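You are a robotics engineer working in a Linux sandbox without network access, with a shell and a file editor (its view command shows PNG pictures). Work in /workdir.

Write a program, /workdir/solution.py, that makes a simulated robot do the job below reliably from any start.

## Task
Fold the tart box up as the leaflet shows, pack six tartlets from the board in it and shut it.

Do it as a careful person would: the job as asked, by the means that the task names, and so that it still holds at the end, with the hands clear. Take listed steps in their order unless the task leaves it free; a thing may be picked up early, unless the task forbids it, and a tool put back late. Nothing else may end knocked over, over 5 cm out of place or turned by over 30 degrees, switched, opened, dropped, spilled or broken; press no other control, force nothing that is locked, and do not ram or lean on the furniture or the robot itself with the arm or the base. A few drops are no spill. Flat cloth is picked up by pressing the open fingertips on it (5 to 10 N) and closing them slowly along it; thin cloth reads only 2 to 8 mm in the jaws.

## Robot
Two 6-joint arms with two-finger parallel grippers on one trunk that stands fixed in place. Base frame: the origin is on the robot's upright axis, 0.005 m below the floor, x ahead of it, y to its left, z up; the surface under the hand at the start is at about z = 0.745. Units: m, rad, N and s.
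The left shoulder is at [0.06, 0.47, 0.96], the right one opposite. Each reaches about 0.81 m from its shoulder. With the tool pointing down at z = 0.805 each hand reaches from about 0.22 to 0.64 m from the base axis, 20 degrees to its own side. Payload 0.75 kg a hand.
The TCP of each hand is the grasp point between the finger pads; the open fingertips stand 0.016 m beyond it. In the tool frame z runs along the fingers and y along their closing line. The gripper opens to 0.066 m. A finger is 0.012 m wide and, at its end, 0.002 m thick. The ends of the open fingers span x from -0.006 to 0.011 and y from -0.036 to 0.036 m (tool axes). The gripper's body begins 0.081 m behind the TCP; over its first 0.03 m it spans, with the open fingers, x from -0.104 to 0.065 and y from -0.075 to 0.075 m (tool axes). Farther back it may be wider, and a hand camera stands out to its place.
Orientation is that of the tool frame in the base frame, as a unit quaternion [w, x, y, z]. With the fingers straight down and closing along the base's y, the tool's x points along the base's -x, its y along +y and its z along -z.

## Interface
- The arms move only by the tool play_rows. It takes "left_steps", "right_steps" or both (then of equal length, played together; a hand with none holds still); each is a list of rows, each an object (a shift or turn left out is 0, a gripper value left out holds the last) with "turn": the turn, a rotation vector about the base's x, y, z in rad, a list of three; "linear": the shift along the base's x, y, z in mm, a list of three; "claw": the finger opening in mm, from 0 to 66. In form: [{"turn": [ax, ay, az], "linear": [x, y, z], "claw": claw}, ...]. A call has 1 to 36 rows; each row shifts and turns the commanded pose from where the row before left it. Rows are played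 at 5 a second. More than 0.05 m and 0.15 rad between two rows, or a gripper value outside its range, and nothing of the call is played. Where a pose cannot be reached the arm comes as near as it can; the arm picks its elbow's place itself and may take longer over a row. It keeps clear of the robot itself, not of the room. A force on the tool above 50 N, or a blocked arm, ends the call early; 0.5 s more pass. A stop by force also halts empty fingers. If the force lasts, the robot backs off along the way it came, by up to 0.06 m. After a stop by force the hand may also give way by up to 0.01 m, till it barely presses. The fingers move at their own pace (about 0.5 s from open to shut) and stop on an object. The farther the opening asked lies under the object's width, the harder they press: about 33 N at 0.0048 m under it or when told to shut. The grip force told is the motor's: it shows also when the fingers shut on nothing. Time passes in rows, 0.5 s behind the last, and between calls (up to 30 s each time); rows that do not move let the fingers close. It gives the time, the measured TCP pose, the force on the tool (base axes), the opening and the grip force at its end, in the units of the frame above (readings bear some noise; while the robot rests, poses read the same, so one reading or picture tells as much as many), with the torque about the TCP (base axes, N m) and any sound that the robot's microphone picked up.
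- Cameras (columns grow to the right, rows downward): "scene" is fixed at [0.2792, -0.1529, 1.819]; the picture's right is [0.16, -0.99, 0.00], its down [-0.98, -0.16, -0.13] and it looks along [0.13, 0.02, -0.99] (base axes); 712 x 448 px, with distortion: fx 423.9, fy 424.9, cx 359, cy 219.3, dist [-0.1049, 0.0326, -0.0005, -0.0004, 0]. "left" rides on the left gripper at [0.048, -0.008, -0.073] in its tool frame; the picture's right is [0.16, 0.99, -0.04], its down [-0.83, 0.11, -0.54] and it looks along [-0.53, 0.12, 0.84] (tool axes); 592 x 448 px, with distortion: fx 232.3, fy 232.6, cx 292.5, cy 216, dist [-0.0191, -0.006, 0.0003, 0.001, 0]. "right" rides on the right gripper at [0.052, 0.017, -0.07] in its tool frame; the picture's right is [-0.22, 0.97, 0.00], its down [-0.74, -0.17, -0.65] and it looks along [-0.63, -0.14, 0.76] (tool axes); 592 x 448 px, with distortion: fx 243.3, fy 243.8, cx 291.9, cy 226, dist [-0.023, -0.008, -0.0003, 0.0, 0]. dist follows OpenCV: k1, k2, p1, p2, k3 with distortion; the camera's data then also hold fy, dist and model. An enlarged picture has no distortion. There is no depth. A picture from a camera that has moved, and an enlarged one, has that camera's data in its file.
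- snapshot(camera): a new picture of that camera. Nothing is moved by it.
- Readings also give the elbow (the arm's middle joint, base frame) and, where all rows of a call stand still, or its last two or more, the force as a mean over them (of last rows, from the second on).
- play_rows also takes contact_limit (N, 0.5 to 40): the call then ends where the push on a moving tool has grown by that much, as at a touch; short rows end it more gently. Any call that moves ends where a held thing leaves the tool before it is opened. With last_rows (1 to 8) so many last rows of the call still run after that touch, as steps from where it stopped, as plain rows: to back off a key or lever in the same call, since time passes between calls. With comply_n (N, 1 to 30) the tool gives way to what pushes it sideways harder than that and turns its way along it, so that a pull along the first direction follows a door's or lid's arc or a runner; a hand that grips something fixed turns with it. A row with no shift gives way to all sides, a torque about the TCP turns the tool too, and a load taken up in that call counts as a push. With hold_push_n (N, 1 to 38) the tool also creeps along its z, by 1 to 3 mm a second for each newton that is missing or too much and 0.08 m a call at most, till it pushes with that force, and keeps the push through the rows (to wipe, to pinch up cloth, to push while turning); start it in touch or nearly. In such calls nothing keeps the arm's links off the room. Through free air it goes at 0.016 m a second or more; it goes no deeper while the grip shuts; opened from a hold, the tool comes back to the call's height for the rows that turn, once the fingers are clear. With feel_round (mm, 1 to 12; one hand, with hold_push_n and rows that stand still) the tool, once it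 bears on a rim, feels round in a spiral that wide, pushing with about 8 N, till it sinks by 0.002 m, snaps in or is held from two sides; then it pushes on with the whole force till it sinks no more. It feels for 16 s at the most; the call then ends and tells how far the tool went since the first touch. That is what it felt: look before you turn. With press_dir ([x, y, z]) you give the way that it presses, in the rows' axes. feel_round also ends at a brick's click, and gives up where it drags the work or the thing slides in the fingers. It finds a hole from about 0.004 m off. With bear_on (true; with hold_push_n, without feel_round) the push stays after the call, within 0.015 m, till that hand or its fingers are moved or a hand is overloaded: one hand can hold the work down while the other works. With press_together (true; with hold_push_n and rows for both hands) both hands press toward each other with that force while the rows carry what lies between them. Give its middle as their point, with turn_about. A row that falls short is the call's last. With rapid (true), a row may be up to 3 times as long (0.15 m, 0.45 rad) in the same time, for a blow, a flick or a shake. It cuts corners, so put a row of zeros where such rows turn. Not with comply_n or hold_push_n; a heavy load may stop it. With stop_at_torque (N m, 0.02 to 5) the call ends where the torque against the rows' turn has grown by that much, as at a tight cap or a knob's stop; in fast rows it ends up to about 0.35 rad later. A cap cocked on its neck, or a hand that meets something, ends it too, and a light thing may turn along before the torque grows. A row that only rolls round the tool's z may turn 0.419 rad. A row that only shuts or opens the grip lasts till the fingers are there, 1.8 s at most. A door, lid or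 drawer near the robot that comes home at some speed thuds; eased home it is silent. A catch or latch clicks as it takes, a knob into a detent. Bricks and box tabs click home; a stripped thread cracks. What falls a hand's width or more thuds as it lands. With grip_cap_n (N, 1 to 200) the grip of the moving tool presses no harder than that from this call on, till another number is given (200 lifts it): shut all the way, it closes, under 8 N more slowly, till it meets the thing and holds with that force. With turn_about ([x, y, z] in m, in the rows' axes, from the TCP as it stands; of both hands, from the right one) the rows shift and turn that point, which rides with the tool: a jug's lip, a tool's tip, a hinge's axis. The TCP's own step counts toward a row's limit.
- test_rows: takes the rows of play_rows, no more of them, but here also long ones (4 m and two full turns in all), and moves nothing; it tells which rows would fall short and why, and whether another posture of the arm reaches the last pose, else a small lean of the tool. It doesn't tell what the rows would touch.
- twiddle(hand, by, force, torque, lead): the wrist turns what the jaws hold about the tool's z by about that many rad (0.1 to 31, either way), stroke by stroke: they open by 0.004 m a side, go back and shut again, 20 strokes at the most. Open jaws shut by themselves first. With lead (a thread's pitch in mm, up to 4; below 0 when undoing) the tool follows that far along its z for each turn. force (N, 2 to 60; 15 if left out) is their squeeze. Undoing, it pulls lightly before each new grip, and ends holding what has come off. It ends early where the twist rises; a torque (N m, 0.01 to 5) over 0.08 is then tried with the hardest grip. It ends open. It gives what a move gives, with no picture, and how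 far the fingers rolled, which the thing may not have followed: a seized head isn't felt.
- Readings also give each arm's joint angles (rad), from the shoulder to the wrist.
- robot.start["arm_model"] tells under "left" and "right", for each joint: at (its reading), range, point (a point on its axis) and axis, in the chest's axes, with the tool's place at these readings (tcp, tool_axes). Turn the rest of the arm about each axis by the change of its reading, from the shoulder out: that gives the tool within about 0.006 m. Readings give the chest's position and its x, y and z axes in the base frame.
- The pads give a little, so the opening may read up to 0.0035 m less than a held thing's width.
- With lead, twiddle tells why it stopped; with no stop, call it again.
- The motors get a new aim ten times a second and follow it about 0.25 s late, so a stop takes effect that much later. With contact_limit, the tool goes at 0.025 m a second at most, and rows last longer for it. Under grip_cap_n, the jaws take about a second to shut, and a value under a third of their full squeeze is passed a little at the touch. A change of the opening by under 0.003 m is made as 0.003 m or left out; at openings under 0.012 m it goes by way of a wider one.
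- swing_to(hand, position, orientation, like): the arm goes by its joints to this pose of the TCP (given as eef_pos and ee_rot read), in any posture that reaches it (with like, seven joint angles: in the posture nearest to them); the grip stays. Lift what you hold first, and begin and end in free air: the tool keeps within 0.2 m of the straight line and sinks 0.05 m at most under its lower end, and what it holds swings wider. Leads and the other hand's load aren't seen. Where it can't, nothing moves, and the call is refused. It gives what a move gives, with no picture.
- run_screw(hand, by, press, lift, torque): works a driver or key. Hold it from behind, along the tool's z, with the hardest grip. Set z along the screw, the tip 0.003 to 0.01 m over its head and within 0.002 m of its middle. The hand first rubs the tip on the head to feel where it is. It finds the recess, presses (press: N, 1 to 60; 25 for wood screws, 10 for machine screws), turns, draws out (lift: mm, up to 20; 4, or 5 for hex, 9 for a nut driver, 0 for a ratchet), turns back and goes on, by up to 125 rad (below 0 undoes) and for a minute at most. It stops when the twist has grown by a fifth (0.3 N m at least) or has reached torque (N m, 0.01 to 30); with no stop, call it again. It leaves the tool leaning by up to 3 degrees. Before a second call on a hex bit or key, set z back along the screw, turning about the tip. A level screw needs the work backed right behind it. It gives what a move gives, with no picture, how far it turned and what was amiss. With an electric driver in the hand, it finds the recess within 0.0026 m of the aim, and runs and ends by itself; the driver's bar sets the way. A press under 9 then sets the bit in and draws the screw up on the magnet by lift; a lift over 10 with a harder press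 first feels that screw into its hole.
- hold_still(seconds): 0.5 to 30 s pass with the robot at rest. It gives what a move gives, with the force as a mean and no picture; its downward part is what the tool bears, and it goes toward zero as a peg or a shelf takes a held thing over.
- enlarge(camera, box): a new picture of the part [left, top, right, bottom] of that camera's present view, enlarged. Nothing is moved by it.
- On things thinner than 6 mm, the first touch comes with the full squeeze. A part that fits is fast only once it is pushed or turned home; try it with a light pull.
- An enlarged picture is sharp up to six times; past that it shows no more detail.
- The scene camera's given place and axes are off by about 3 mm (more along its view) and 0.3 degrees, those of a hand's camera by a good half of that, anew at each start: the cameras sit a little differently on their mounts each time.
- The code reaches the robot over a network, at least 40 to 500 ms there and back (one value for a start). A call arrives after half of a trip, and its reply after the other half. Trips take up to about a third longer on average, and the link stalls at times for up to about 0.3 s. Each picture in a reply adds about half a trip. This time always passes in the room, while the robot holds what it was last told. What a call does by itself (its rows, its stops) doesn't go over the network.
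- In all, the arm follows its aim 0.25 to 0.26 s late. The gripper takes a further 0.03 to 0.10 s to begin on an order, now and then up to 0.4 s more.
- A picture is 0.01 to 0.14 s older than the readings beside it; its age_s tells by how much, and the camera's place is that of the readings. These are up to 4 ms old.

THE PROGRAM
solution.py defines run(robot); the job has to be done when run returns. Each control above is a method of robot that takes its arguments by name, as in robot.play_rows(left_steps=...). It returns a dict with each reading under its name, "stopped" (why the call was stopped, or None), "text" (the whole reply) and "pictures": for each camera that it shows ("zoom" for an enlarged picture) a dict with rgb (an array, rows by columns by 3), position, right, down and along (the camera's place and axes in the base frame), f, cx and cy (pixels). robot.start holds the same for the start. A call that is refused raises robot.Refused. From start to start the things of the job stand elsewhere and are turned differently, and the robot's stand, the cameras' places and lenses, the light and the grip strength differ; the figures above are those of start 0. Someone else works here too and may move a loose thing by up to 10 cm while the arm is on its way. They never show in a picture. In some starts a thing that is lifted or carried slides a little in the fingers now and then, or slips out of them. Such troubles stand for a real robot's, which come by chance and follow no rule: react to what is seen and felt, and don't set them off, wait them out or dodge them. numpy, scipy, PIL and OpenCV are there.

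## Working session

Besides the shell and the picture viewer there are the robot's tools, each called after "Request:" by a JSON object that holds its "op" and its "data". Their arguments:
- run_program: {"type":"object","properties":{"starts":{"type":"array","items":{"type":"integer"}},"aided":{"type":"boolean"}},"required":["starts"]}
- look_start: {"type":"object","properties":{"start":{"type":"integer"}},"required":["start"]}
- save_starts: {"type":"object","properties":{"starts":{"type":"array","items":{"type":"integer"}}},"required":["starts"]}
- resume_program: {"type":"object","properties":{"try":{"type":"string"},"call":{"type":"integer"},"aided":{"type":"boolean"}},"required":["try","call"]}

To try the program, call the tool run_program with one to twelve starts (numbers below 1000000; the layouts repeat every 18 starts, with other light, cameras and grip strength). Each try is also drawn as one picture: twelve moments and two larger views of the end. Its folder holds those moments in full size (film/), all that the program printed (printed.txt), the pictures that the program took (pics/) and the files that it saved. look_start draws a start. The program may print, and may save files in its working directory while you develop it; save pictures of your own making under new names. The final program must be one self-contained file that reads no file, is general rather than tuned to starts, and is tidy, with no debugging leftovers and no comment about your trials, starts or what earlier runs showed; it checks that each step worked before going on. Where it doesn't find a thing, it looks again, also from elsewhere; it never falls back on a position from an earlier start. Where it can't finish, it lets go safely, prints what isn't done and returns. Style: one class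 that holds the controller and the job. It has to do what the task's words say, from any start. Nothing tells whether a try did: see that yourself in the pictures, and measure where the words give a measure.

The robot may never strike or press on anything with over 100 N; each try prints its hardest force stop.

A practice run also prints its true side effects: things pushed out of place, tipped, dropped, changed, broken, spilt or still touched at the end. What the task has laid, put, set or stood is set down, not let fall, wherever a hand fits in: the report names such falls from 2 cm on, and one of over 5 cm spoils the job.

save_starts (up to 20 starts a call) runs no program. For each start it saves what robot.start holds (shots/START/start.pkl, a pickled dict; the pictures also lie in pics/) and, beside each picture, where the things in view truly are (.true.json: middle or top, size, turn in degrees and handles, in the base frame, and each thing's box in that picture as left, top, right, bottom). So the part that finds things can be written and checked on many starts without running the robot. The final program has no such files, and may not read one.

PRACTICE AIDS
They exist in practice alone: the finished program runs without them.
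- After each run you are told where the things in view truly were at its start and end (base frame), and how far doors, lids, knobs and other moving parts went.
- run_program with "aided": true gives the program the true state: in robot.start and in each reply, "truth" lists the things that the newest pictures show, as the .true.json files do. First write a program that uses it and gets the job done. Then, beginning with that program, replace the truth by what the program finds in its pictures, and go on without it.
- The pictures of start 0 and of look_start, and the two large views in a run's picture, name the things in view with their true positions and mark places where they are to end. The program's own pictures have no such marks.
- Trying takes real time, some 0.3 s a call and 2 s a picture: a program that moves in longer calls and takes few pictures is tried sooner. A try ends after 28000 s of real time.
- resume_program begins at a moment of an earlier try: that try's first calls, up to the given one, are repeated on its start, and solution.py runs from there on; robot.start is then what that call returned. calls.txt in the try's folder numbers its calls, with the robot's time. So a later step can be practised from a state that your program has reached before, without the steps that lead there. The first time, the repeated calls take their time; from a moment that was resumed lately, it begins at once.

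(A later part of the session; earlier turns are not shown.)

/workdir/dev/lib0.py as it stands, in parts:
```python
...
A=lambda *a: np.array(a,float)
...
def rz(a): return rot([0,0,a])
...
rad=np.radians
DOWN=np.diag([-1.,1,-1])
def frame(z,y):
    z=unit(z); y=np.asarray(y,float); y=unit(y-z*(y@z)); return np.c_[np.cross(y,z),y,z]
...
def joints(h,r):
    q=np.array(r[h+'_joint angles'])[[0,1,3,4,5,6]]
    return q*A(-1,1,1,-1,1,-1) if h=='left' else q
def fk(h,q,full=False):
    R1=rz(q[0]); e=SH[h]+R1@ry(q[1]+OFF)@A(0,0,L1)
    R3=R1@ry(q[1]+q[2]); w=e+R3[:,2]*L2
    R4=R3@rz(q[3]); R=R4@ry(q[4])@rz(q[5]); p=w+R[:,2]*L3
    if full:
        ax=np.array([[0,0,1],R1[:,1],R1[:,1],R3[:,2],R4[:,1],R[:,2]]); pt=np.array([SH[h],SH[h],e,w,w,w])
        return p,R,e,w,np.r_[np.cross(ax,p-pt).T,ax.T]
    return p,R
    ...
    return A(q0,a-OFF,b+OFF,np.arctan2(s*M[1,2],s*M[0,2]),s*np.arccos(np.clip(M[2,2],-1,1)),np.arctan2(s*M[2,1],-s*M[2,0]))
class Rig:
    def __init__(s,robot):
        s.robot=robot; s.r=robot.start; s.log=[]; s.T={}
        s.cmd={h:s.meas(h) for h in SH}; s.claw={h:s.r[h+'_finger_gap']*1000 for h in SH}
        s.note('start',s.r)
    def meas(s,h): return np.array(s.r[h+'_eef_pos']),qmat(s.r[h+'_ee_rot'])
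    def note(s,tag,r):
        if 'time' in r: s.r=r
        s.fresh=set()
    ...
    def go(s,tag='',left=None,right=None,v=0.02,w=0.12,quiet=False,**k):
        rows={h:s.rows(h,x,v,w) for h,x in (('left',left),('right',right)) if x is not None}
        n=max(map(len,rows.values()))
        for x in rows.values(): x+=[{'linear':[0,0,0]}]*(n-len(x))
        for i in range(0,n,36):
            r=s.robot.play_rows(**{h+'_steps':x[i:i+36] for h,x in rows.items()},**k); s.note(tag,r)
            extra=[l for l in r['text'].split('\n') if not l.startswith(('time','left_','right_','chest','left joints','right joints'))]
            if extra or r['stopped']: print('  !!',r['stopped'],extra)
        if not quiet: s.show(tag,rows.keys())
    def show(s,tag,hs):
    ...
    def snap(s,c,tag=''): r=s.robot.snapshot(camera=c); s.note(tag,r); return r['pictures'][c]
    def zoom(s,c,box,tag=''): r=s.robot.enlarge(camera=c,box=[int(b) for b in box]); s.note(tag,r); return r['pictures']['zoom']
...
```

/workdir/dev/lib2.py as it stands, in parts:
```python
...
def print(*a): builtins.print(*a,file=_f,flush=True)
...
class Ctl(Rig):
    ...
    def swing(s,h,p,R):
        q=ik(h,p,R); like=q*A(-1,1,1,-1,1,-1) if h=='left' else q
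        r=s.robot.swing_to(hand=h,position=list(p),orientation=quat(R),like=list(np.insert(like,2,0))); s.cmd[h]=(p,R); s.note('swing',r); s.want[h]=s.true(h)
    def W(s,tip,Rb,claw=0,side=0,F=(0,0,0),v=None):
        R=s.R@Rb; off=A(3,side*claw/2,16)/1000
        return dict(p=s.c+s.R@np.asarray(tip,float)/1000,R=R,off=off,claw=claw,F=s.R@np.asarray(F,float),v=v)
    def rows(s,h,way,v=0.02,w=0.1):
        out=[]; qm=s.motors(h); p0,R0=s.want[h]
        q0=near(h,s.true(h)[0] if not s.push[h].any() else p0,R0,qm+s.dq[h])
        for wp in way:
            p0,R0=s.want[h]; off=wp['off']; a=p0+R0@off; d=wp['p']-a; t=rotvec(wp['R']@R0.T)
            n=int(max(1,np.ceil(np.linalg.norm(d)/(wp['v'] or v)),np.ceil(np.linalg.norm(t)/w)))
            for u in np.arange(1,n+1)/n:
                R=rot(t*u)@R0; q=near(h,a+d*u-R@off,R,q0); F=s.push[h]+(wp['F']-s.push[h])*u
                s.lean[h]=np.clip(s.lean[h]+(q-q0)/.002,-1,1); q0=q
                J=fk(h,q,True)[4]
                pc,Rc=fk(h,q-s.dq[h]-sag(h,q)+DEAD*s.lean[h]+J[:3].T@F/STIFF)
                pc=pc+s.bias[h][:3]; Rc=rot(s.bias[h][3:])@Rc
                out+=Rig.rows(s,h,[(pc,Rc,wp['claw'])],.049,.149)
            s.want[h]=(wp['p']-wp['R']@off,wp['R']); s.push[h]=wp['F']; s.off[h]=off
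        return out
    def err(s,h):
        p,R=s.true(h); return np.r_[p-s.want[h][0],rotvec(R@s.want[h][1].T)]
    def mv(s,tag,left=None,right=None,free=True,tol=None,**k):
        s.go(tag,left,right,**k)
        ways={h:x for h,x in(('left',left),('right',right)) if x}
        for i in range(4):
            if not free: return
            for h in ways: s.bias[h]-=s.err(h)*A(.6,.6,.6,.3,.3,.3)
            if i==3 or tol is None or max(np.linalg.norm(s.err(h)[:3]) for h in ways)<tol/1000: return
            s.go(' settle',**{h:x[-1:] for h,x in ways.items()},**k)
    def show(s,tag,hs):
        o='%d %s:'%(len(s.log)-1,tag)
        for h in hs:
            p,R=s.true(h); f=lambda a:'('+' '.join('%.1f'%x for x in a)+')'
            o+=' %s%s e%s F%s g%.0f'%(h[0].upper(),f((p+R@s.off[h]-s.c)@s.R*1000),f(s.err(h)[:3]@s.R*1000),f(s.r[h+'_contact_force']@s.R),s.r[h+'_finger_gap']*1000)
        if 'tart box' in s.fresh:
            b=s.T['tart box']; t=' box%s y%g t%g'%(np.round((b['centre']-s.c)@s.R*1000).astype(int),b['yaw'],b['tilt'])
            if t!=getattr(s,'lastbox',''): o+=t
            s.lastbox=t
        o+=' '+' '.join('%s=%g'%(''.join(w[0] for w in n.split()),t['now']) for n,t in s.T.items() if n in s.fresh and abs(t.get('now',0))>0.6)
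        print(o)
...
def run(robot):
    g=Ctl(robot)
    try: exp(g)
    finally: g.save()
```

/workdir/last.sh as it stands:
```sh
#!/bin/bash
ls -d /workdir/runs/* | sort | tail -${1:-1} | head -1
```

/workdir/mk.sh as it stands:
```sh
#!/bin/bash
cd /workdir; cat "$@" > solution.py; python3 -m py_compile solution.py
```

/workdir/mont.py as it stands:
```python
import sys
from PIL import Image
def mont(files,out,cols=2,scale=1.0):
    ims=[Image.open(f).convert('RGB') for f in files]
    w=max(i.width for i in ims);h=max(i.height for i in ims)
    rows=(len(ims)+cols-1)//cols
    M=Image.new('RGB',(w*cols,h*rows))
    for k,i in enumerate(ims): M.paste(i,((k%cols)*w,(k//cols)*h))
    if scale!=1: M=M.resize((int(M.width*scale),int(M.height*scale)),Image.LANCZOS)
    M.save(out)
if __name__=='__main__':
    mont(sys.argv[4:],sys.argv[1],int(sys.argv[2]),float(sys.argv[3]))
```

```bash
cd /workdir
python3 - <<'EOF'
s=open('/workdir/dev/lib2.py').read()
s=s.replace("""    def W(s,tip,Rb,claw=0,side=0,F=(0,0,0),v=None):
        R=s.R@Rb; off=A(3,side*claw/2,16)/1000
""","""    def W(s,tip,Rb,claw=0,side=0,F=(0,0,0),v=None,gap=None):
        R=s.R@Rb; off=A(3,side*((claw if gap is None else gap)/2+1),16)/1000
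""")
s=s.replace("""p0,R0=s.want[h]; off=wp['off']; a=p0+R0@off;""","""p0,R0=s.want[h]; off=wp['off']; a=p0+R0@off;""")
s=s.replace("""o+=' %s%s e%s F%s g%.0f'%(h[0].upper(),f((p+R@s.off[h]-s.c)@s.R*1000),f(s.err(h)[:3]@s.R*1000),f(s.r[h+'_contact_force']@s.R),s.r[h+'_finger_gap']*1000)""",
"""gp=s.r[h+'_finger_gap']; sd=np.sign(s.off[h][1]); tp=lambda k:f((p+R@A(.003,k*(gp/2+.001),.016)-s.c)@s.R*1000)
            o+=' %s%s%s F%s g%.1f/%.0f'%(h[0].upper(),tp(sd),' B'+tp(-sd) if sd else '',f(s.r[h+'_contact_force']@s.R),gp*1000,s.r[h+'_grip_force'])""")
open('/workdir/dev/lib2.py','w').write(s)
EOF
cat > dev/e5.py <<'EOF'
Z=A(0,0,1)
def exp(g):
    g.dq['left']=rad(A(-1.04,.17,-.14,3.71,2.56,-.24)); g.c=g.c+A(-7.5,2.8,-.4)/1000; g.R=rz(rad(17.34))
    g.swing('right',A(.35,-.4,.95),DOWN)
    for sx in (1,-1):
        o=A(96.5*sx,0,0); u=A(sx,0,0); s=sx; L=47.2
        def P(a,z,psi,gap,claw=None,F=0,v=None):
            c,n=np.cos(rad(psi)),np.sin(rad(psi))
            return g.W(o-u*a+Z*z,frame(n*u-c*Z,s*(c*u+n*Z)),gap if claw is None else claw,-s,(0,0,-F),v,gap)
        a=15; w=P(a,70,-2,66)
        if sx==1: g.swing('left',w['p']-w['R']@w['off'],w['R'])
        g.mv('over',left=[w,P(a,12,-2,66)],tol=1)
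        g.mv('touch',left=[P(a,3.2,-2,66,v=.005),P(a,3.2,-2,66,F=5)],free=False)
        g.mv('press',left=[P(a,3.2,-2,66,F=15)],free=False)
        g.mv('pinch',left=[P(a,3.2,-2,a+L-1,0,F=15)]*5,free=False,grip_cap_n=12); g.snap('left')
        for th in (5,10,20,35,50,65,75):
            e=A(a+L*np.cos(rad(th)),L*np.sin(rad(th))-2.5)
            g.mv('roll%d'%th,left=[P(a,3.2,np.degrees(np.arctan2(e[1],e[0])),np.hypot(*e)-1,0,F=15)],free=False,w=.06)
        g.snap('left')
        g.mv('back',left=[P(a,3.2,35,66,F=8),P(a,3.2,10,66,F=5),P(a,15,5,66)],free=False)
        a=21
        g.mv('over2',left=[P(a,10,3,66)],tol=1)
        g.mv('press',left=[P(a,3.2,3,66,v=.005),P(a,3.2,3,66,F=15)],free=False)
        g.mv('pinch',left=[P(a,3.2,3,59,0,F=15)]*5,free=False); g.snap('left')
        for psi in (12,20,28,36,44,50,50):
            g.mv('roll%d'%psi,left=[P(a,3.2,psi,max(g.r['left_finger_gap']*1000-4,0),0,F=15)],free=False,w=.06)
        g.snap('left')
        g.mv('back',left=[P(a,3.2,35,40,F=8),P(a,3.2,10,60,F=5),P(a,15,0,60),P(a,70,0,60)],free=False)
EOF
./mk.sh dev/lib0.py dev/lib2.py dev/e5.py
```

```text
(no output)
```

Request:
{"op": "run_program", "data": {"starts": [12], "aided": true}}

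```text
start 12: the program ran to its end; ended at 79 s after 68 calls; force stops 2, the hardest at 53 N; side effects: none; picture: runs/015_start12/film.png
truly, at the start (base frame, m): tart box middle [0.401, 0.203, 0.748], turned 17.0 degrees; tartlet middle [0.444, -0.282, 0.769], turned -179.0 degrees; tart box inside top [0.4, 0.205, 0.75], turned 17.0 degrees; tartlet middle [0.501, -0.198, 0.769], turned -59.0 degrees; tartlet middle [0.411, -0.204, 0.769], turned -67.0 degrees; tartlet middle [0.58, -0.148, 0.769], turned 57.0 degrees; tartlet middle [0.498, -0.091, 0.769], turned -15.0 degrees; tartlet middle [0.424, -0.144, 0.769], turned 8.0 degrees; tart box left front ear middle [0.319, 0.06, 0.748], turned to -0.0 degrees (shut 90.0, open 0.0); board middle [0.479, -0.18, 0.753], turned -45.0 degrees; tart box left side middle [0.286, 0.168, 0.748], turned to 0.0 degrees (shut 90.0, open 0.0); tart box front wall middle [0.433, 0.098, 0.748], turned to -0.0 degrees (shut 90.0, open 0.0); tart box wall top middle [0.441, 0.072, 0.748], turned to -0.0 degrees (shut 90.0, open 0.0); tart box inner wall middle [0.449, 0.047, 0.748], turned to 0.0 degrees (shut 90.0, open 0.0); tart box left back ear middle [0.254, 0.272, 0.748], turned to 0.0 degrees (shut 90.0, open 0.0); tart box right front ear middle [0.549, 0.131, 0.748], turned to -0.0 degrees (shut 90.0, open 0.0)
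truly, at the end (base frame, m): tart box middle [0.257, 0.16, 0.748], turned 14.0 degrees; tartlet middle [0.444, -0.282, 0.769], turned -179.0 degrees; tart box inside top [0.256, 0.162, 0.75], turned 14.0 degrees; tartlet middle [0.501, -0.198, 0.769], turned -59.0 degrees; tartlet middle [0.411, -0.204, 0.769], turned -67.0 degrees; tartlet middle [0.58, -0.148, 0.769], turned 57.0 degrees; tartlet middle [0.498, -0.091, 0.769], turned -15.0 degrees; tartlet middle [0.424, -0.144, 0.769], turned 8.0 degrees; tart box right side middle [0.373, 0.188, 0.748], turned to 0.5 degrees (shut 90.0, open 0.0); tart box front wall middle [0.282, 0.053, 0.748], turned to 0.4 degrees (shut 90.0, open 0.0); tart box back wall middle [0.231, 0.267, 0.748], turned to -0.0 degrees (shut 90.0, open 0.0); tart box right back ear middle [0.348, 0.295, 0.749], turned to 0.8 degrees (shut 90.0, open 0.0); tart box right front ear middle [0.4, 0.079, 0.749], turned to 0.5 degrees (shut 90.0, open 0.0); tart box wall top middle [0.289, 0.027, 0.748], turned to -0.0 degrees (shut 90.0, open 0.0); tart box left side middle [0.14, 0.132, 0.748], turned to -0.1 degrees (shut 90.0, open 0.0); tart box inner wall middle [0.295, 0.001, 0.749], turned to -0.0 degrees (shut 90.0, open 0.0)
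truly, parts that move: tart box left front ear turns from 90 (shut) to 0 (open) degrees: -0 at the start, -0 to -0 on the way, -0 at the end; tart box left side turns from 90 (shut) to 0 (open) degrees: 0 at the start, -0.1 to 0 on the way, -0.1 at the end; tart box front wall turns from 90 (shut) to 0 (open) degrees: -0 at the start, -0 to 0.6 on the way, 0.4 at the end; tart box wall top turns from 90 (shut) to 0 (open) degrees: -0 at the start, -0.1 to -0 on the way, -0 at the end; tart box inner wall turns from 90 (shut) to 0 (open) degrees: 0 at the start, 0 to 0 on the way, -0 at the end; tart box left back ear turns from 90 (shut) to 0 (open) degrees: 0 at the start, 0 to 0 on the way, 0 at the end; tart box right front ear turns from 90 (shut) to 0 (open) degrees: -0 at the start, -0 to 0.6 on the way, 0.5 at the end; tart box right side turns from 90 (shut) to 0 (open) degrees: 0 at the start, 0 to 10 on the way, 0.5 at the end
```

```bash
cd /workdir && cat $(./last.sh)/out.txt
```

```text
3 over: L(80.7 1.0 11.3) B(148.5 0.9 8.9) F(0.2 -0.7 2.2) g65.9/0 box[ 6 -5  1] y17 t0 
4  settle: L(81.3 1.0 11.0) B(149.2 0.7 8.6) F(-4.6 3.1 1.4) g65.9/0 
5  settle: L(83.3 -0.8 12.7) B(151.1 -0.9 10.6) F(-5.3 5.3 2.0) g65.9/0 
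6  settle: L(81.5 0.8 10.4) B(149.4 1.0 8.0) F(5.3 -4.1 -3.1) g65.9/0 
7 touch: L(81.2 -0.3 2.8) B(149.1 -0.2 0.4) F(-4.8 5.6 8.3) g65.9/0 
8 press: L(81.2 -0.4 2.6) B(149.1 -0.2 0.1) F(-1.9 3.9 17.9) g65.9/0 
9 pinch: L(81.3 -0.5 2.8) B(144.1 -0.1 0.9) F(5.3 -3.5 9.7) g60.8/10 rs=0.8
11 roll5: L(81.3 -0.3 2.9) B(143.8 0.1 4.4) F(6.8 -4.8 9.9) g60.5/10 rs=4.9
12 roll10: L(81.1 -0.2 3.0) B(143.1 0.2 8.8) F(3.7 -2.9 9.5) g60.2/10 rs=10
13 roll20: L(82.8 0.2 2.9) B(130.1 0.2 13.1) F(2.0 -4.2 10.6) g46.4/0 
14 roll35: L(88.7 0.4 3.5) B(107.6 0.2 11.7) F(-1.0 -2.6 3.9) g18.6/0 
15 roll50: L(95.6 5.5 5.2) B(97.3 5.5 6.4) F(2.5 -1.8 1.8) g0.0/26 
16 roll65: L(90.7 5.5 3.4) B(92.1 5.4 4.8) F(1.1 -0.5 4.5) g0.0/25 
17 roll75: L(89.7 3.9 11.6) B(90.9 3.8 13.2) F(-3.5 8.1 23.3) g0.0/25 
19 back: L(83.9 -1.4 15.8) B(151.5 -1.5 22.2) F(-4.9 4.6 2.3) g65.9/0 box[ 6 -6  1] y18 t0 
20 over2: L(75.0 -0.3 8.7) B(142.8 -0.2 12.1) F(-0.7 -0.2 0.9) g65.9/0 
21  settle: L(74.0 0.8 8.1) B(141.9 1.1 10.9) F(1.7 -2.5 -1.3) g65.9/0 
22  settle: L(75.0 0.2 8.1) B(142.8 0.6 11.2) F(-0.8 -0.5 -2.7) g65.9/0 
23  settle: L(77.4 -1.8 12.4) B(145.2 -2.0 16.0) F(1.0 -1.6 -3.7) g65.9/0 
24 press: L(76.8 -0.3 2.4) B(144.5 -0.6 6.2) F(2.5 -1.3 19.9) g65.9/0 
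25 pinch: L(78.5 0.0 2.5) B(116.3 -0.2 4.0) F(-1.4 -0.4 12.9) g35.8/2 
27 roll12: L(80.2 1.6 3.0) B(94.1 1.6 5.9) F(4.4 -5.4 5.6) g12.2/0 box[ 7 -6  1] y18 t0 
28 roll20: L(80.0 5.4 3.4) B(82.2 5.4 4.2) F(6.6 -5.3 5.6) g0.3/0 
29 roll28: L(79.0 5.8 3.3) B(80.8 5.8 4.2) F(5.0 -3.2 6.7) g0.0/0 
30 roll36: L(78.6 5.3 3.1) B(80.2 5.3 4.2) F(2.8 1.0 16.2) g0.0/0 
31 roll44: L(78.4 5.0 2.7) B(79.9 5.0 4.1) F(0.2 5.5 20.8) g0.0/0 
32 roll50: L(78.1 5.0 2.4) B(79.4 5.0 3.9) F(-1.8 4.0 24.8) g0.0/0 
33 roll50: L(78.1 4.9 2.5) B(79.4 4.9 4.0) F(-2.2 5.5 24.0) g0.0/0 
  !! stopped in row 2 (left hand): the force on the tool passed its limit at 50 N (the readings are from after the stop); the commanded pose is now the measured one ['stops so far: 1, the hardest at 50 N', 'stopped in row 2 (left hand): the force on the tool passed its limit at 50 N (the readings are from after the stop); the commanded pose is now the measured one']
35 back: L(78.2 4.0 3.3) B(100.8 4.2 31.2) F(1.7 1.5 6.6) g33.9/0 
  !! None ["left hand out of reach, approached as far as the arm can: row 8 (row 8: the arm would meet the robot's body; short by 0.009 m and 0.0 rad)", 'stops so far: 1, the hardest at 50 N']
36 over: L(-5.4 3.1 53.1) B(-42.2 0.1 2.6) F(20.1 -2.6 27.1) g60.5/0 box[-110   -6    1] y16 t0 
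  !! None ["left hand out of reach, approached as far as the arm can: row 2 (row 2: the arm would meet the robot's body; short by 0.024 m and 0.14 rad)", 'stops so far: 1, the hardest at 50 N']
37  settle: L(-24.3 3.9 49.0) B(-67.1 0.6 2.8) F(17.0 -1.7 26.4) g61.1/0 box[-136   -4    1] y14 t0 
  !! None ["left hand out of reach, approached as far as the arm can: row 1 (row 1: the arm would meet the robot's body; short by 0.017 m and 0.122 rad)", 'stops so far: 1, the hardest at 50 N']
38  settle: L(-24.5 4.0 49.1) B(-67.3 0.6 2.8) F(17.4 -1.7 26.1) g61.1/0 
  !! None ["left hand out of reach, approached as far as the arm can: row 1 (row 1: the arm would meet the robot's body; short by 0.017 m and 0.122 rad)", 'stops so far: 1, the hardest at 50 N']
39  settle: L(-24.7 3.9 49.1) B(-67.5 0.6 2.8) F(16.0 -0.9 26.3) g61.1/0 
  !! None ["left hand out of reach, approached as far as the arm can: row 1 (row 1: the arm would meet the robot's body; short by 0.018 m and 0.122 rad)", 'stops so far: 1, the hardest at 50 N']
40 touch: L(-24.9 3.8 48.8) B(-67.6 0.5 2.8) F(16.4 -2.2 27.4) g60.8/0 
  !! None ["left hand out of reach, approached as far as the arm can: row 1 (row 1: the arm would meet the robot's body; short by 0.008 m and 0.017 rad)", 'stops so far: 1, the hardest at 50 N']
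41 press: L(-25.1 3.8 48.7) B(-67.8 0.5 2.7) F(16.3 -2.1 27.6) g60.8/0 
  !! stopped in row 2 (left hand): the force on the tool passed its limit at 53 N (the readings are from after the stop); the commanded pose is now the measured one ['stops so far: 2, the hardest at 53 N', 'stopped in row 2 (left hand): the force on the tool passed its limit at 53 N (the readings are from after the stop); the commanded pose is now the measured one']
42 pinch: L(-40.3 0.1 43.3) B(-77.8 -1.4 3.7) F(-3.1 0.0 5.2) g52.5/0 box[-146   -6    1] y13 t0 rbe=0.8
  !! None ['stops so far: 2, the hardest at 53 N']
44 roll5: L(-41.4 4.3 33.4) B(-70.2 3.1 6.6) F(0.7 -0.8 -2.9) g37.4/0 box[-144   -5    1] y14 t0 rbe=0.8
  !! None ['stops so far: 2, the hardest at 53 N']
45 roll10: L(-49.2 2.9 24.2) B(-59.0 2.5 16.2) F(-0.3 -2.4 -3.8) g10.6/0 rbe=0.8
  !! None ['stops so far: 2, the hardest at 53 N']
46 roll20: L(-50.3 6.0 22.6) B(-52.0 5.9 21.5) F(-0.1 -0.7 -5.0) g0.0/12 rbe=0.8
  !! None ['stops so far: 2, the hardest at 53 N']
47 roll35: L(-44.4 7.8 19.7) B(-46.3 7.7 19.0) F(0.3 -0.1 -3.8) g0.0/13 rbe=0.8
  !! None ['stops so far: 2, the hardest at 53 N']
48 roll50: L(-39.4 5.7 25.9) B(-41.4 5.5 25.6) F(-2.8 4.7 1.1) g0.0/13 rbe=0.8
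  !! None ['stops so far: 2, the hardest at 53 N']
49 roll65: L(-35.4 6.7 21.7) B(-37.4 6.6 21.8) F(-3.8 5.4 1.5) g0.0/13 rbe=0.8
  !! None ['stops so far: 2, the hardest at 53 N']
50 roll75: L(-35.2 6.9 19.5) B(-37.2 6.7 19.9) F(-3.4 4.8 1.9) g0.0/12 rbe=0.8
  !! None ['stops so far: 2, the hardest at 53 N']
52 back: L(-27.7 -5.2 79.4) B(-79.2 -11.6 35.6) F(0.6 -2.4 1.6) g65.9/0 rbe=0.8
  !! None ['stops so far: 2, the hardest at 53 N']
53 over2: L(-23.7 -3.6 67.9) B(-73.9 -8.6 22.5) F(0.3 -0.5 2.6) g65.9/0 rbe=0.8
  !! None ['stops so far: 2, the hardest at 53 N']
54  settle: L(-46.2 3.5 36.7) B(-104.3 0.1 4.2) F(3.8 -2.7 4.0) g64.6/0 rbe=0.8
  !! None ['stops so far: 2, the hardest at 53 N']
55  settle: L(-70.8 9.3 25.4) B(-134.9 5.4 4.3) F(-0.5 -0.5 -2.1) g65.6/0 box[-147   -4    1] y13 t0 rbe=0.8
  !! None ['stops so far: 2, the hardest at 53 N']
56  settle: L(-73.0 3.0 19.2) B(-139.5 -0.3 5.9) F(-2.1 4.0 0.9) g65.9/0 box[-148   -4    1] y13 t0 rbe=0.8
  !! None ['stops so far: 2, the hardest at 53 N']
57 press: L(-75.1 0.8 10.6) B(-142.3 -0.8 3.2) F(-0.8 3.9 27.6) g65.6/0 rbe=0.8
  !! None ['stops so far: 2, the hardest at 53 N']
58 pinch: L(-90.2 -0.5 7.8) B(-141.0 -0.6 3.2) F(-8.6 9.8 30.5) g49.0/3 box[-147   -4    1] y13 t0 rbe=0.8
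  !! None ['stops so far: 2, the hardest at 53 N']
60 roll12: L(-98.0 -1.7 2.9) B(-123.0 -1.5 4.5) F(-8.8 2.1 19.4) g23.0/0 box[-146   -4    1] y13 t0 rbe=0.8
  !! None ['stops so far: 2, the hardest at 53 N']
61 roll20: L(-96.5 -1.3 2.8) B(-98.4 -1.3 3.2) F(-8.5 2.1 18.6) g0.0/18 rbe=0.8
  !! None ['stops so far: 2, the hardest at 53 N']
62 roll28: L(-96.0 -1.1 2.7) B(-97.9 -1.1 3.4) F(-14.9 9.4 27.6) g0.0/18 box[-145   -5    1] y13 t0 rbe=0.8
  !! None ['stops so far: 2, the hardest at 53 N']
63 roll36: L(-95.9 -1.2 2.8) B(-97.6 -1.2 3.7) F(-14.9 10.9 30.8) g0.0/18 rbe=0.8
  !! None ['stops so far: 2, the hardest at 53 N']
64 roll44: L(-95.8 -1.2 2.8) B(-97.4 -1.3 4.0) F(-16.5 11.0 33.0) g0.0/17 rbe=0.8
  !! None ['stops so far: 2, the hardest at 53 N']
65 roll50: L(-95.6 -1.4 2.9) B(-97.1 -1.5 4.2) F(-15.9 12.5 32.5) g0.0/18 rbe=0.8
  !! None ['stops so far: 2, the hardest at 53 N']
66 roll50: L(-95.5 -1.4 2.9) B(-97.0 -1.5 4.2) F(-16.6 13.2 32.6) g0.0/18 rbe=0.8
  !! None ['stops so far: 2, the hardest at 53 N']
68 back: L(-74.4 3.6 73.9) B(-135.5 -1.8 63.7) F(0.0 0.0 -4.1) g60.2/0 box[-144   -3    1] y14 t0 rbe=0.8
```

```bash
cd /workdir && python3 - <<'EOF'
exec(open('dev/lib0.py').read())
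log=pickle.load(open('runs/015_start12/log.pkl','rb'))
R=rz(rad(17.34))
for i,d in enumerate(log[:16]):
    if 'time' in d: print(i,d['tag'],d['time'],np.round(d['left_contact_force']@R,1),np.round(d['left_torque']@R,2),d['left_grip_force'])
EOF
ls runs/015_start12/pics; python3 mont.py /tmp/m.png 2 1.5 runs/015_start12/pics/01[01]_left.png
```

```text
0 start 0.0 [ 0.5 -0.5 -1. ] [-0.01 -0.03 -0.03] 0.0
1 swing 1.3 [-0.3 -2.9  1.3] [ 0.02 -0.01  0.02] 0.1
2 swing 3.5 [ 0.9 -1.   1.6] [0.07 0.03 0.  ] 0.0
3 over 5.0 [ 0.2 -0.7  2.2] [0.01 0.04 0.05] 0.1
4  settle 5.8 [-4.6  3.1  1.4] [0.01 0.05 0.01] 0.1
5  settle 6.6 [-5.3  5.3  2. ] [-0.05 -0.03 -0.08] 0.0
6  settle 7.4 [ 5.3 -4.1 -3.1] [-0.02  0.01 -0.08] 0.0
7 touch 8.7 [-4.8  5.6  8.3] [ 0.08  0.18 -0.1 ] 0.0
8 press 9.5 [-1.9  3.9 17.9] [ 0.01  0.55 -0.21] 0.1
9 pinch 11.1 [ 5.3 -3.5  9.7] [ 0.06  0.18 -0.18] 9.7
11 roll5 12.9 [ 6.8 -4.8  9.9] [ 0.04  0.47 -0.04] 9.7
12 roll10 14.4 [ 3.7 -2.9  9.5] [0.03 0.3  0.05] 9.6
13 roll20 16.0 [ 2.  -4.2 10.6] [ 0.05  0.3  -0.04] 0.1
14 roll35 17.7 [-1.  -2.6  3.9] [ 0.02  0.03 -0.06] 0.0
15 roll50 19.2 [ 2.5 -1.8  1.8] [-0.    0.02 -0.07] 25.8
000_left.json
000_left.png
000_right.json
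000_right.png
000_scene.json
000_scene.png
012_left.json
012_left.png
021_left.json
021_left.png
031_left.json
031_left.png
040_left.json
040_left.png
051_left.json
051_left.png
060_left.json
060_left.png
070_left.json
070_left.png
079_left.json
079_left.pngTraceback (most recent call last):
  File "/workdir/mont.py", line 12, in <module>
    mont(sys.argv[4:],sys.argv[1],int(sys.argv[2]),float(sys.argv[3]))
    ~~~~^^^^^^^^^^^^^^^^^^^^^^^^^^^^^^^^^^^^^^^^^^^^^^^^^^^^^^^^^^^^^^
  File "/workdir/mont.py", line 4, in mont
    ims=[Image.open(f).convert('RGB') for f in files]
         ~~~~~~~~~~^^^
    fp = builtins.open(filename, "rb")
FileNotFoundError: [Errno 2] No such file or directory: 'runs/015_start12/pics/01[01]_left.png'
```

View /tmp/m.png

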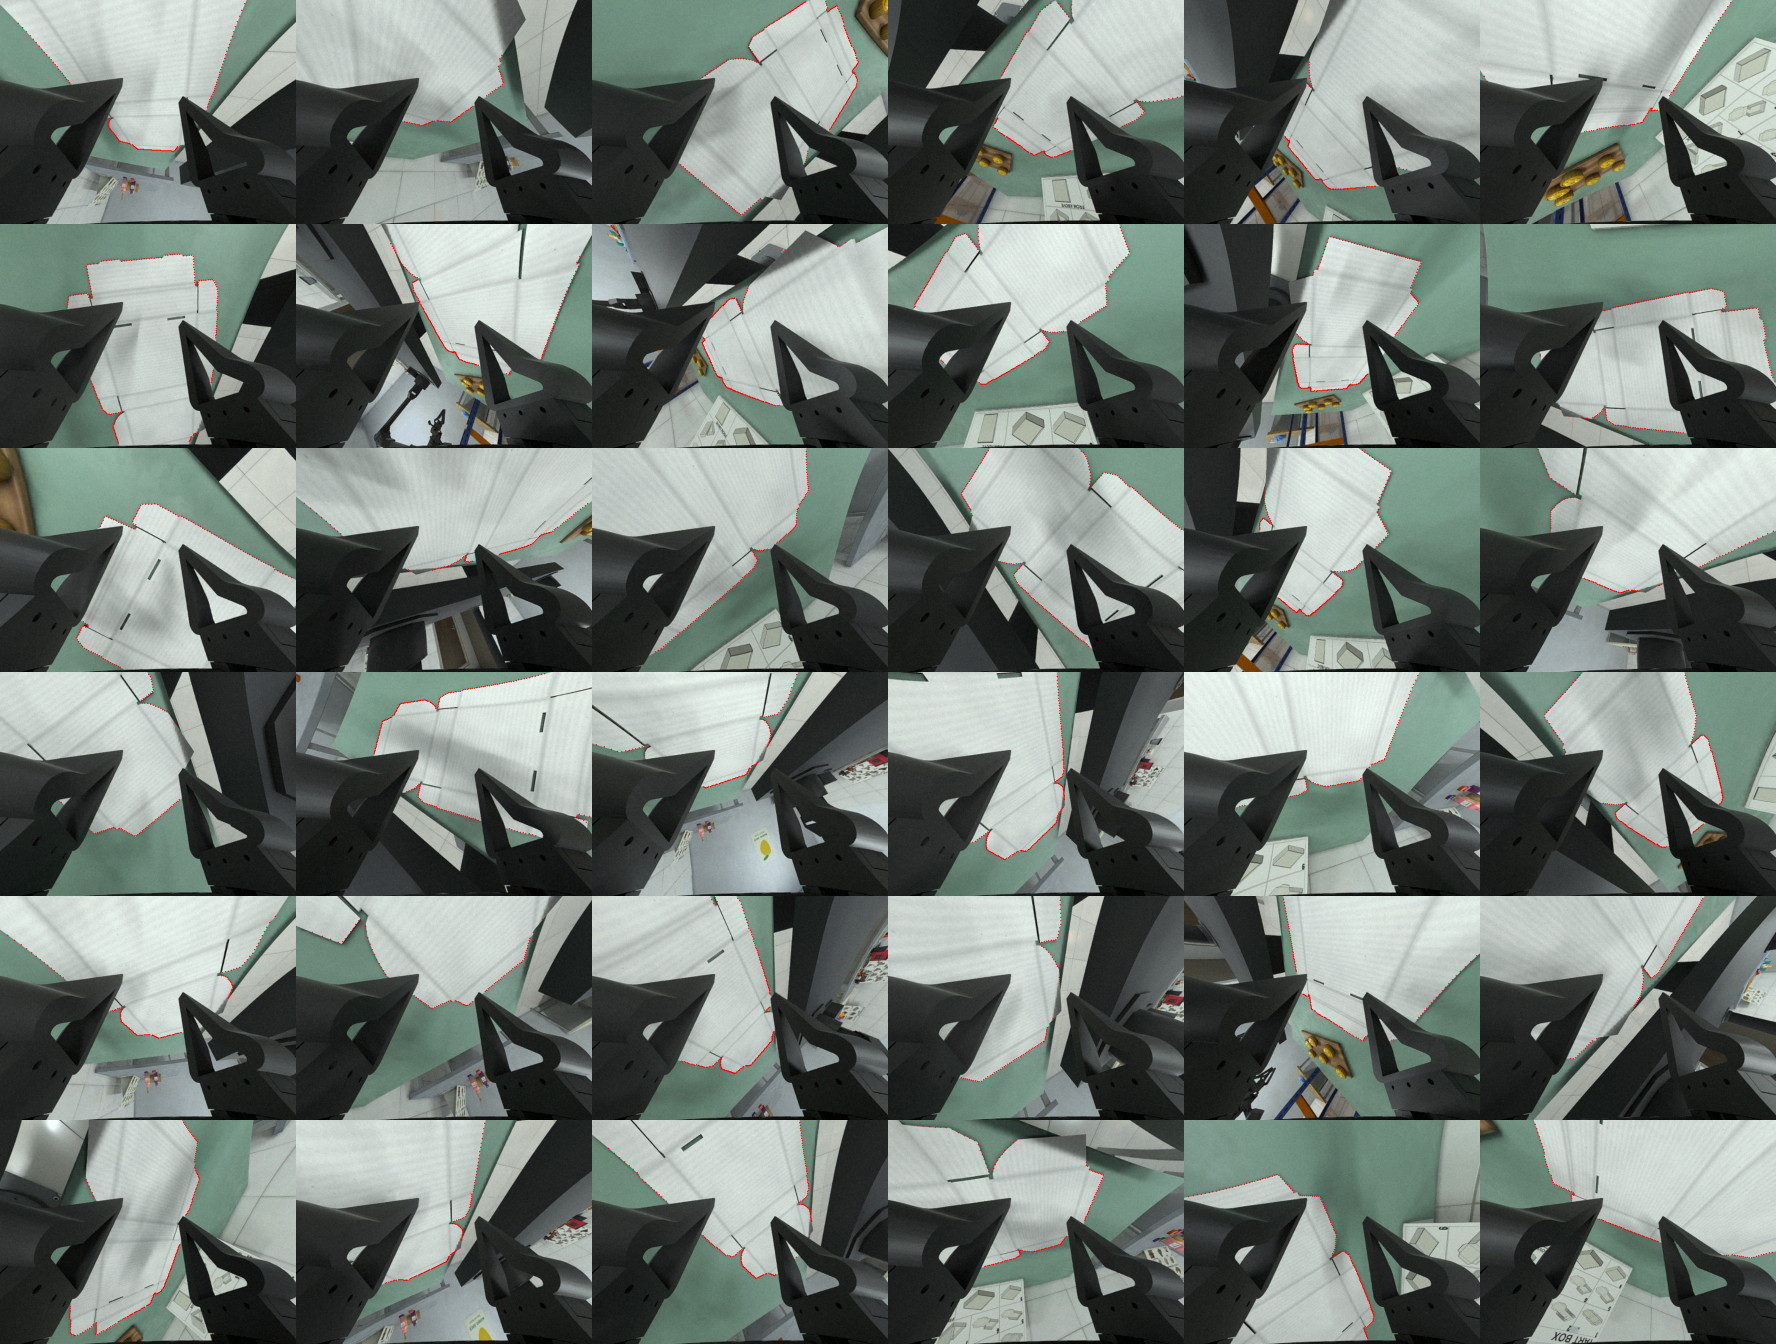

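```bash
cd /workdir && python3 - <<'EOF'
s=open('/workdir/dev/lib0.py').read()
s=s.replace("""            if extra or r['stopped']: print('  !!',r['stopped'],extra)
""","""            if extra: print('  !!',[e[:170] for e in extra])
            if 'out of reach' in r['text'] or r['stopped']: s.show(tag,rows.keys()); raise Abort()
""").replace("class Rig:","class Abort(Exception): pass\nclass Rig:").replace("'right joints'))]","'right joints','stops so far'))]")
open('/workdir/dev/lib0.py','w').write(s)
s=open('/workdir/dev/lib2.py').read()
s=s.replace("    try: exp(g)\n","    try: exp(g)\n    except Abort: print('ABORT')\n")
open('/workdir/dev/lib2.py','w').write(s)
s=open('/workdir/mont.py').read()
print(s)
EOF
cat > dev/e5.py <<'EOF'
Z=A(0,0,1)
def exp(g):
    g.dq['left']=rad(A(-1.04,.17,-.14,3.71,2.56,-.24)); g.c=g.c+A(-7.5,2.8,-.4)/1000; g.R=rz(rad(17.34))
    g.swing('right',A(.35,-.4,.95),DOWN)
    for sx,cap,F in ((1,22,24),(-1,200,32)):
        o=A(96.5*sx,0,0); u=A(sx,0,0); s=sx; L=47.2
        def P(a,z,psi,gap,claw=None,F=0,v=None):
            c,n=np.cos(rad(psi)),np.sin(rad(psi))
            return g.W(o-u*a+Z*z,frame(n*u-c*Z,s*(c*u+n*Z)),gap if claw is None else claw,-s,(0,0,-F),v,gap)
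        a=15; w=P(a,70,-2,66)
        if sx==1: g.swing('left',w['p']-w['R']@w['off'],w['R'])
        g.mv('over',left=[w,P(a,12,-2,66)])
        g.mv('press',left=[P(a,3.2,-2.7,66,v=.005),P(a,3.2,-2.7,66,F=F/2),P(a,3.2,-2.7,66,F=F)],free=False)
        g.mv('pinch',left=[P(a,3.2,-2.7,a+L-1,0,F=F)]*5,free=False,grip_cap_n=cap)
        for th in (4,8,12,16,20,25,35,50,65):
            e=A(a+L*np.cos(rad(th)),L*np.sin(rad(th))-2.5); gap=np.hypot(*e)-1
            g.mv('roll%d'%th,left=[P(a,3.2,np.degrees(np.arctan2(e[1],e[0])),gap,0,F=F)],free=False,w=.06)
            if th==8: g.zoom('left',(330,160,430,235) if sx==1 else (190,120,290,195))
            if g.r['left_finger_gap']*1000<gap-6: break
        g.mv('back',left=[P(a,20,th*.7,66),P(a,70,5,66)],free=False)
EOF
./mk.sh dev/lib0.py dev/lib2.py dev/e5.py
```

```text
import sys
from PIL import Image
def mont(files,out,cols=2,scale=1.0):
    ims=[Image.open(f).convert('RGB') for f in files]
    w=max(i.width for i in ims);h=max(i.height for i in ims)
    rows=(len(ims)+cols-1)//cols
    M=Image.new('RGB',(w*cols,h*rows))
    for k,i in enumerate(ims): M.paste(i,((k%cols)*w,(k//cols)*h))
    if scale!=1: M=M.resize((int(M.width*scale),int(M.height*scale)),Image.LANCZOS)
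    M.save(out)
if __name__=='__main__':
    mont(sys.argv[4:],sys.argv[1],int(sys.argv[2]),float(sys.argv[3]))
```

Request:
{"op": "run_program", "data": {"starts": [12], "aided": true}}

```text
start 12: the program ran to its end; ended at 17 s after 10 calls; force stops 1, the hardest at 60 N; side effects: tart box left side is still touched; picture: runs/016_start12/film.png
truly, at the start (base frame, m): tart box middle [0.401, 0.203, 0.748], turned 17.0 degrees; tartlet middle [0.444, -0.282, 0.769], turned -179.0 degrees; tart box inside top [0.4, 0.205, 0.75], turned 17.0 degrees; tartlet middle [0.501, -0.198, 0.769], turned -59.0 degrees; tartlet middle [0.411, -0.204, 0.769], turned -67.0 degrees; tartlet middle [0.58, -0.148, 0.769], turned 57.0 degrees; tartlet middle [0.498, -0.091, 0.769], turned -15.0 degrees; tartlet middle [0.424, -0.144, 0.769], turned 8.0 degrees; tart box left front ear middle [0.319, 0.06, 0.748], turned to -0.0 degrees (shut 90.0, open 0.0); board middle [0.479, -0.18, 0.753], turned -45.0 degrees; tart box left side middle [0.286, 0.168, 0.748], turned to 0.0 degrees (shut 90.0, open 0.0); tart box front wall middle [0.433, 0.098, 0.748], turned to -0.0 degrees (shut 90.0, open 0.0); tart box wall top middle [0.441, 0.072, 0.748], turned to -0.0 degrees (shut 90.0, open 0.0); tart box inner wall middle [0.449, 0.047, 0.748], turned to 0.0 degrees (shut 90.0, open 0.0); tart box left back ear middle [0.254, 0.272, 0.748], turned to 0.0 degrees (shut 90.0, open 0.0); tart box right front ear middle [0.549, 0.131, 0.748], turned to -0.0 degrees (shut 90.0, open 0.0)
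truly, at the end (base frame, m): tart box middle [0.395, 0.202, 0.748], turned 17.0 degrees; tartlet middle [0.444, -0.282, 0.769], turned -179.0 degrees; tart box inside top [0.394, 0.204, 0.75], turned 17.0 degrees; tartlet middle [0.501, -0.198, 0.769], turned -59.0 degrees; tartlet middle [0.411, -0.204, 0.769], turned -67.0 degrees; tartlet middle [0.58, -0.148, 0.769], turned 57.0 degrees; tartlet middle [0.498, -0.091, 0.769], turned -15.0 degrees; tartlet middle [0.424, -0.144, 0.769], turned 8.0 degrees; tart box left side middle [0.28, 0.167, 0.748], turned to -0.0 degrees (shut 90.0, open 0.0); tart box left front ear middle [0.313, 0.06, 0.749], turned to 0.9 degrees (shut 90.0, open 0.0); tart box left back ear middle [0.248, 0.272, 0.749], turned to 1.4 degrees (shut 90.0, open 0.0); tart box front wall middle [0.427, 0.097, 0.748], turned to 0.2 degrees (shut 90.0, open 0.0); tart box back wall middle [0.363, 0.308, 0.748], turned to -0.0 degrees (shut 90.0, open 0.0); tart box wall top middle [0.435, 0.071, 0.748], turned to -0.0 degrees (shut 90.0, open 0.0); tart box inner wall middle [0.443, 0.046, 0.748], turned to -0.0 degrees (shut 90.0, open 0.0); tart box left lid wing middle [0.226, 0.379, 0.748], turned to 0.0 degrees (shut 90.0, open 0.0)
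truly, parts that move: tart box left front ear turns from 90 (shut) to 0 (open) degrees: -0 at the start, -0 to 0.9 on the way, 0.9 at the end; tart box left side turns from 90 (shut) to 0 (open) degrees: 0 at the start, -0.1 to 0 on the way, -0 at the end; tart box front wall turns from 90 (shut) to 0 (open) degrees: -0 at the start, -0 to 0.2 on the way, 0.2 at the end; tart box wall top turns from 90 (shut) to 0 (open) degrees: -0 at the start, -0 to -0 on the way, -0 at the end; tart box inner wall turns from 90 (shut) to 0 (open) degrees: 0 at the start, 0 to 0 on the way, -0 at the end; tart box left back ear turns from 90 (shut) to 0 (open) degrees: 0 at the start, 0 to 1.4 on the way, 1.4 at the end; tart box right front ear turns from 90 (shut) to 0 (open) degrees: -0 at the start, -0 to 0.2 on the way, 0.2 at the end; tart box right side turns from 90 (shut) to 0 (open) degrees: 0 at the start, 0 to 3.7 on the way, 0.6 at the end
```

```bash
cd /workdir && cat $(./last.sh)/out.txt; rm -f /tmp/m.png; python3 mont.py /tmp/m.png 2 0.8 $(./last.sh)/pics/*zoom.png
```

```text
3 over: L(81.0 1.3 10.7) B(148.8 1.4 8.5) F(0.4 -1.1 2.5) g65.9/0 box[ 6 -5  1] y17 t0 
4 press: L(83.0 -0.8 2.0) B(150.2 -0.9 -1.1) F(-3.6 1.0 25.1) g65.3/0 
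5 pinch: L(92.8 0.3 2.3) B(139.3 0.6 0.6) F(4.5 -2.8 15.0) g44.5/19 box[ 2 -3  1] y17 t0 rs=0.8
6 roll4: L(92.9 0.3 2.4) B(139.1 0.5 3.1) F(8.5 -7.0 16.0) g44.2/19 rs=3.7
7 back: L(82.4 1.8 66.2) B(150.1 1.9 71.6) F(3.4 -2.2 -4.0) g65.9/0 box[-1 -3  1] y17 t0 
8 over: L(-82.3 2.7 13.2) B(-150.2 2.9 10.9) F(0.7 -0.0 2.4) g65.9/0 
9 press: L(-82.2 0.3 5.6) B(-149.7 0.4 2.6) F(0.2 5.0 43.5) g65.6/0 
  !! ['stopped in row 2 (left hand): the force on the tool passed its limit at 60 N (the readings are from after the stop); the commanded pose is now the measured one']
10 pinch: L(-116.4 -1.8 4.3) B(-147.4 -1.2 3.5) F(0.4 -2.0 -0.2) g29.1/0 box[ 0 -4  1] y17 t0 lfe=0.9 lbe=1.4
ABORTTraceback (most recent call last):
  File "/workdir/mont.py", line 12, in <module>
    mont(sys.argv[4:],sys.argv[1],int(sys.argv[2]),float(sys.argv[3]))
    ~~~~^^^^^^^^^^^^^^^^^^^^^^^^^^^^^^^^^^^^^^^^^^^^^^^^^^^^^^^^^^^^^^
  File "/workdir/mont.py", line 4, in mont
    ims=[Image.open(f).convert('RGB') for f in files]
         ~~~~~~~~~~^^^
    fp = builtins.open(filename, "rb")
FileNotFoundError: [Errno 2] No such file or directory: '/workdir/runs/016_start12/pics/*zoom.png'
```

```bash
cd /workdir && python3 - <<'EOF'
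exec(open('dev/lib0.py').read())
log=pickle.load(open('runs/016_start12/log.pkl','rb'))
R=rz(rad(17.34))
for i,d in enumerate(log[:16]):
    if 'time' in d: print(i,d['tag'],d['time'],d['left_eef_pos'],d['cmd']['left'][0],joints('left',d),np.round(d['left_contact_force']@R,1),np.round(d['left_torque']@R,2),d['left_grip_force'],d['chest position'])
EOF
ls runs/016_start12/film; 
```

```text
0 start 0.0 [0.2858, 0.039, 1.0347] [0.2858 0.039  1.0347] [-1.087  0.49   0.955 -0.002  1.719 -1.08 ] [ 0.5 -0.5 -1. ] [-0.01 -0.03 -0.03] 0.0 [0.0001, -0.0, 0.9601]
1 swing 1.3 [0.2859, 0.0389, 1.0347] [0.2858 0.039  1.0347] [-1.087  0.49   0.955 -0.002  1.719 -1.08 ] [-0.3 -2.9  1.3] [ 0.02 -0.01  0.02] 0.1 [0.0001, -0.0, 0.9601]
2 swing 3.5 [0.5033, 0.2383, 0.8268] [0.5052 0.2375 0.8314] [-0.473  0.686  1.328 -0.026  1.164  0.799] [ 1.1 -1.1  1.5] [0.04 0.05 0.02] 0.0 [0.0001, -0.0, 0.9601]
3 over 5.0 [0.5117, 0.2333, 0.7736] [0.5161 0.2321 0.7786] [-0.452  0.771  1.367 -0.093  0.983  0.819] [ 0.4 -1.1  2.5] [ 0.04 -0.01  0.06] 0.1 [0.0001, -0.0, 0.9601]
4 press 6.4 [0.5143, 0.2318, 0.7645] [0.5049 0.2377 0.7429] [-0.45   0.805  1.335 -0.101  0.991  0.826] [-3.6  1.  25.1] [ 0.25 -0.53  0.13] 0.1 [-0.0004, -0.0002, 0.9601]
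5 pinch 8.2 [0.5133, 0.2331, 0.7656] [0.5008 0.2344 0.7515] [-0.449  0.789  1.361 -0.103  0.965  0.824] [ 4.5 -2.8 15. ] [ 0.02  0.19 -0.19] 19.0 [0.0, -0.0002, 0.9601]
6 roll4 9.1 [0.5121, 0.233, 0.7668] [0.4982 0.2352 0.7531] [-0.464  0.764  1.407 -0.059  0.909  0.784] [ 8.5 -7.  16. ] [ 0.13  0.44 -0.07] 19.3 [0.0, -0.0001, 0.9601]
7 back 10.9 [0.5098, 0.2332, 0.8325] [0.5158 0.2258 0.8564] [-0.487  0.621  1.426  0.007  1.     0.731] [ 3.4 -2.2 -4. ] [ 0.05  0.08 -0.06] 0.0 [0.0001, -0.0, 0.9601]
8 over 14.5 [0.286, 0.1634, 0.7754] [0.2882 0.1585 0.7756] [-0.932  0.435  2.021 -0.014  0.632  0.286] [ 0.7 -0.   2.4] [ 0.03  0.01 -0.04] 0.2 [0.0001, -0.0, 0.9601]
9 press 16.1 [0.2868, 0.1612, 0.7674] [0.2774 0.1726 0.7439] [-0.939  0.461  2.011  0.007  0.62   0.264] [ 0.2  5.  43.5] [ 0.38  1.37 -0.41] 0.0 [-0.0002, -0.0001, 0.9601]
10 pinch 17.1 [0.2722, 0.1542, 0.7671] [0.2839 0.1722 0.7454] [-0.974  0.463  2.009 -0.017  0.635  0.265] [ 0.4 -2.  -0.2] [-0.06  0.01 -0.04] 0.0 [0.0002, -0.0, 0.9601]
00_0s.png
01_0s.png
02_6s.png
03_6s.png
04_6s.png
05_6s.png
06_14s.png
07_14s.png
08_14s.png
09_14s.png
10_17s.png
11_17s.png
```

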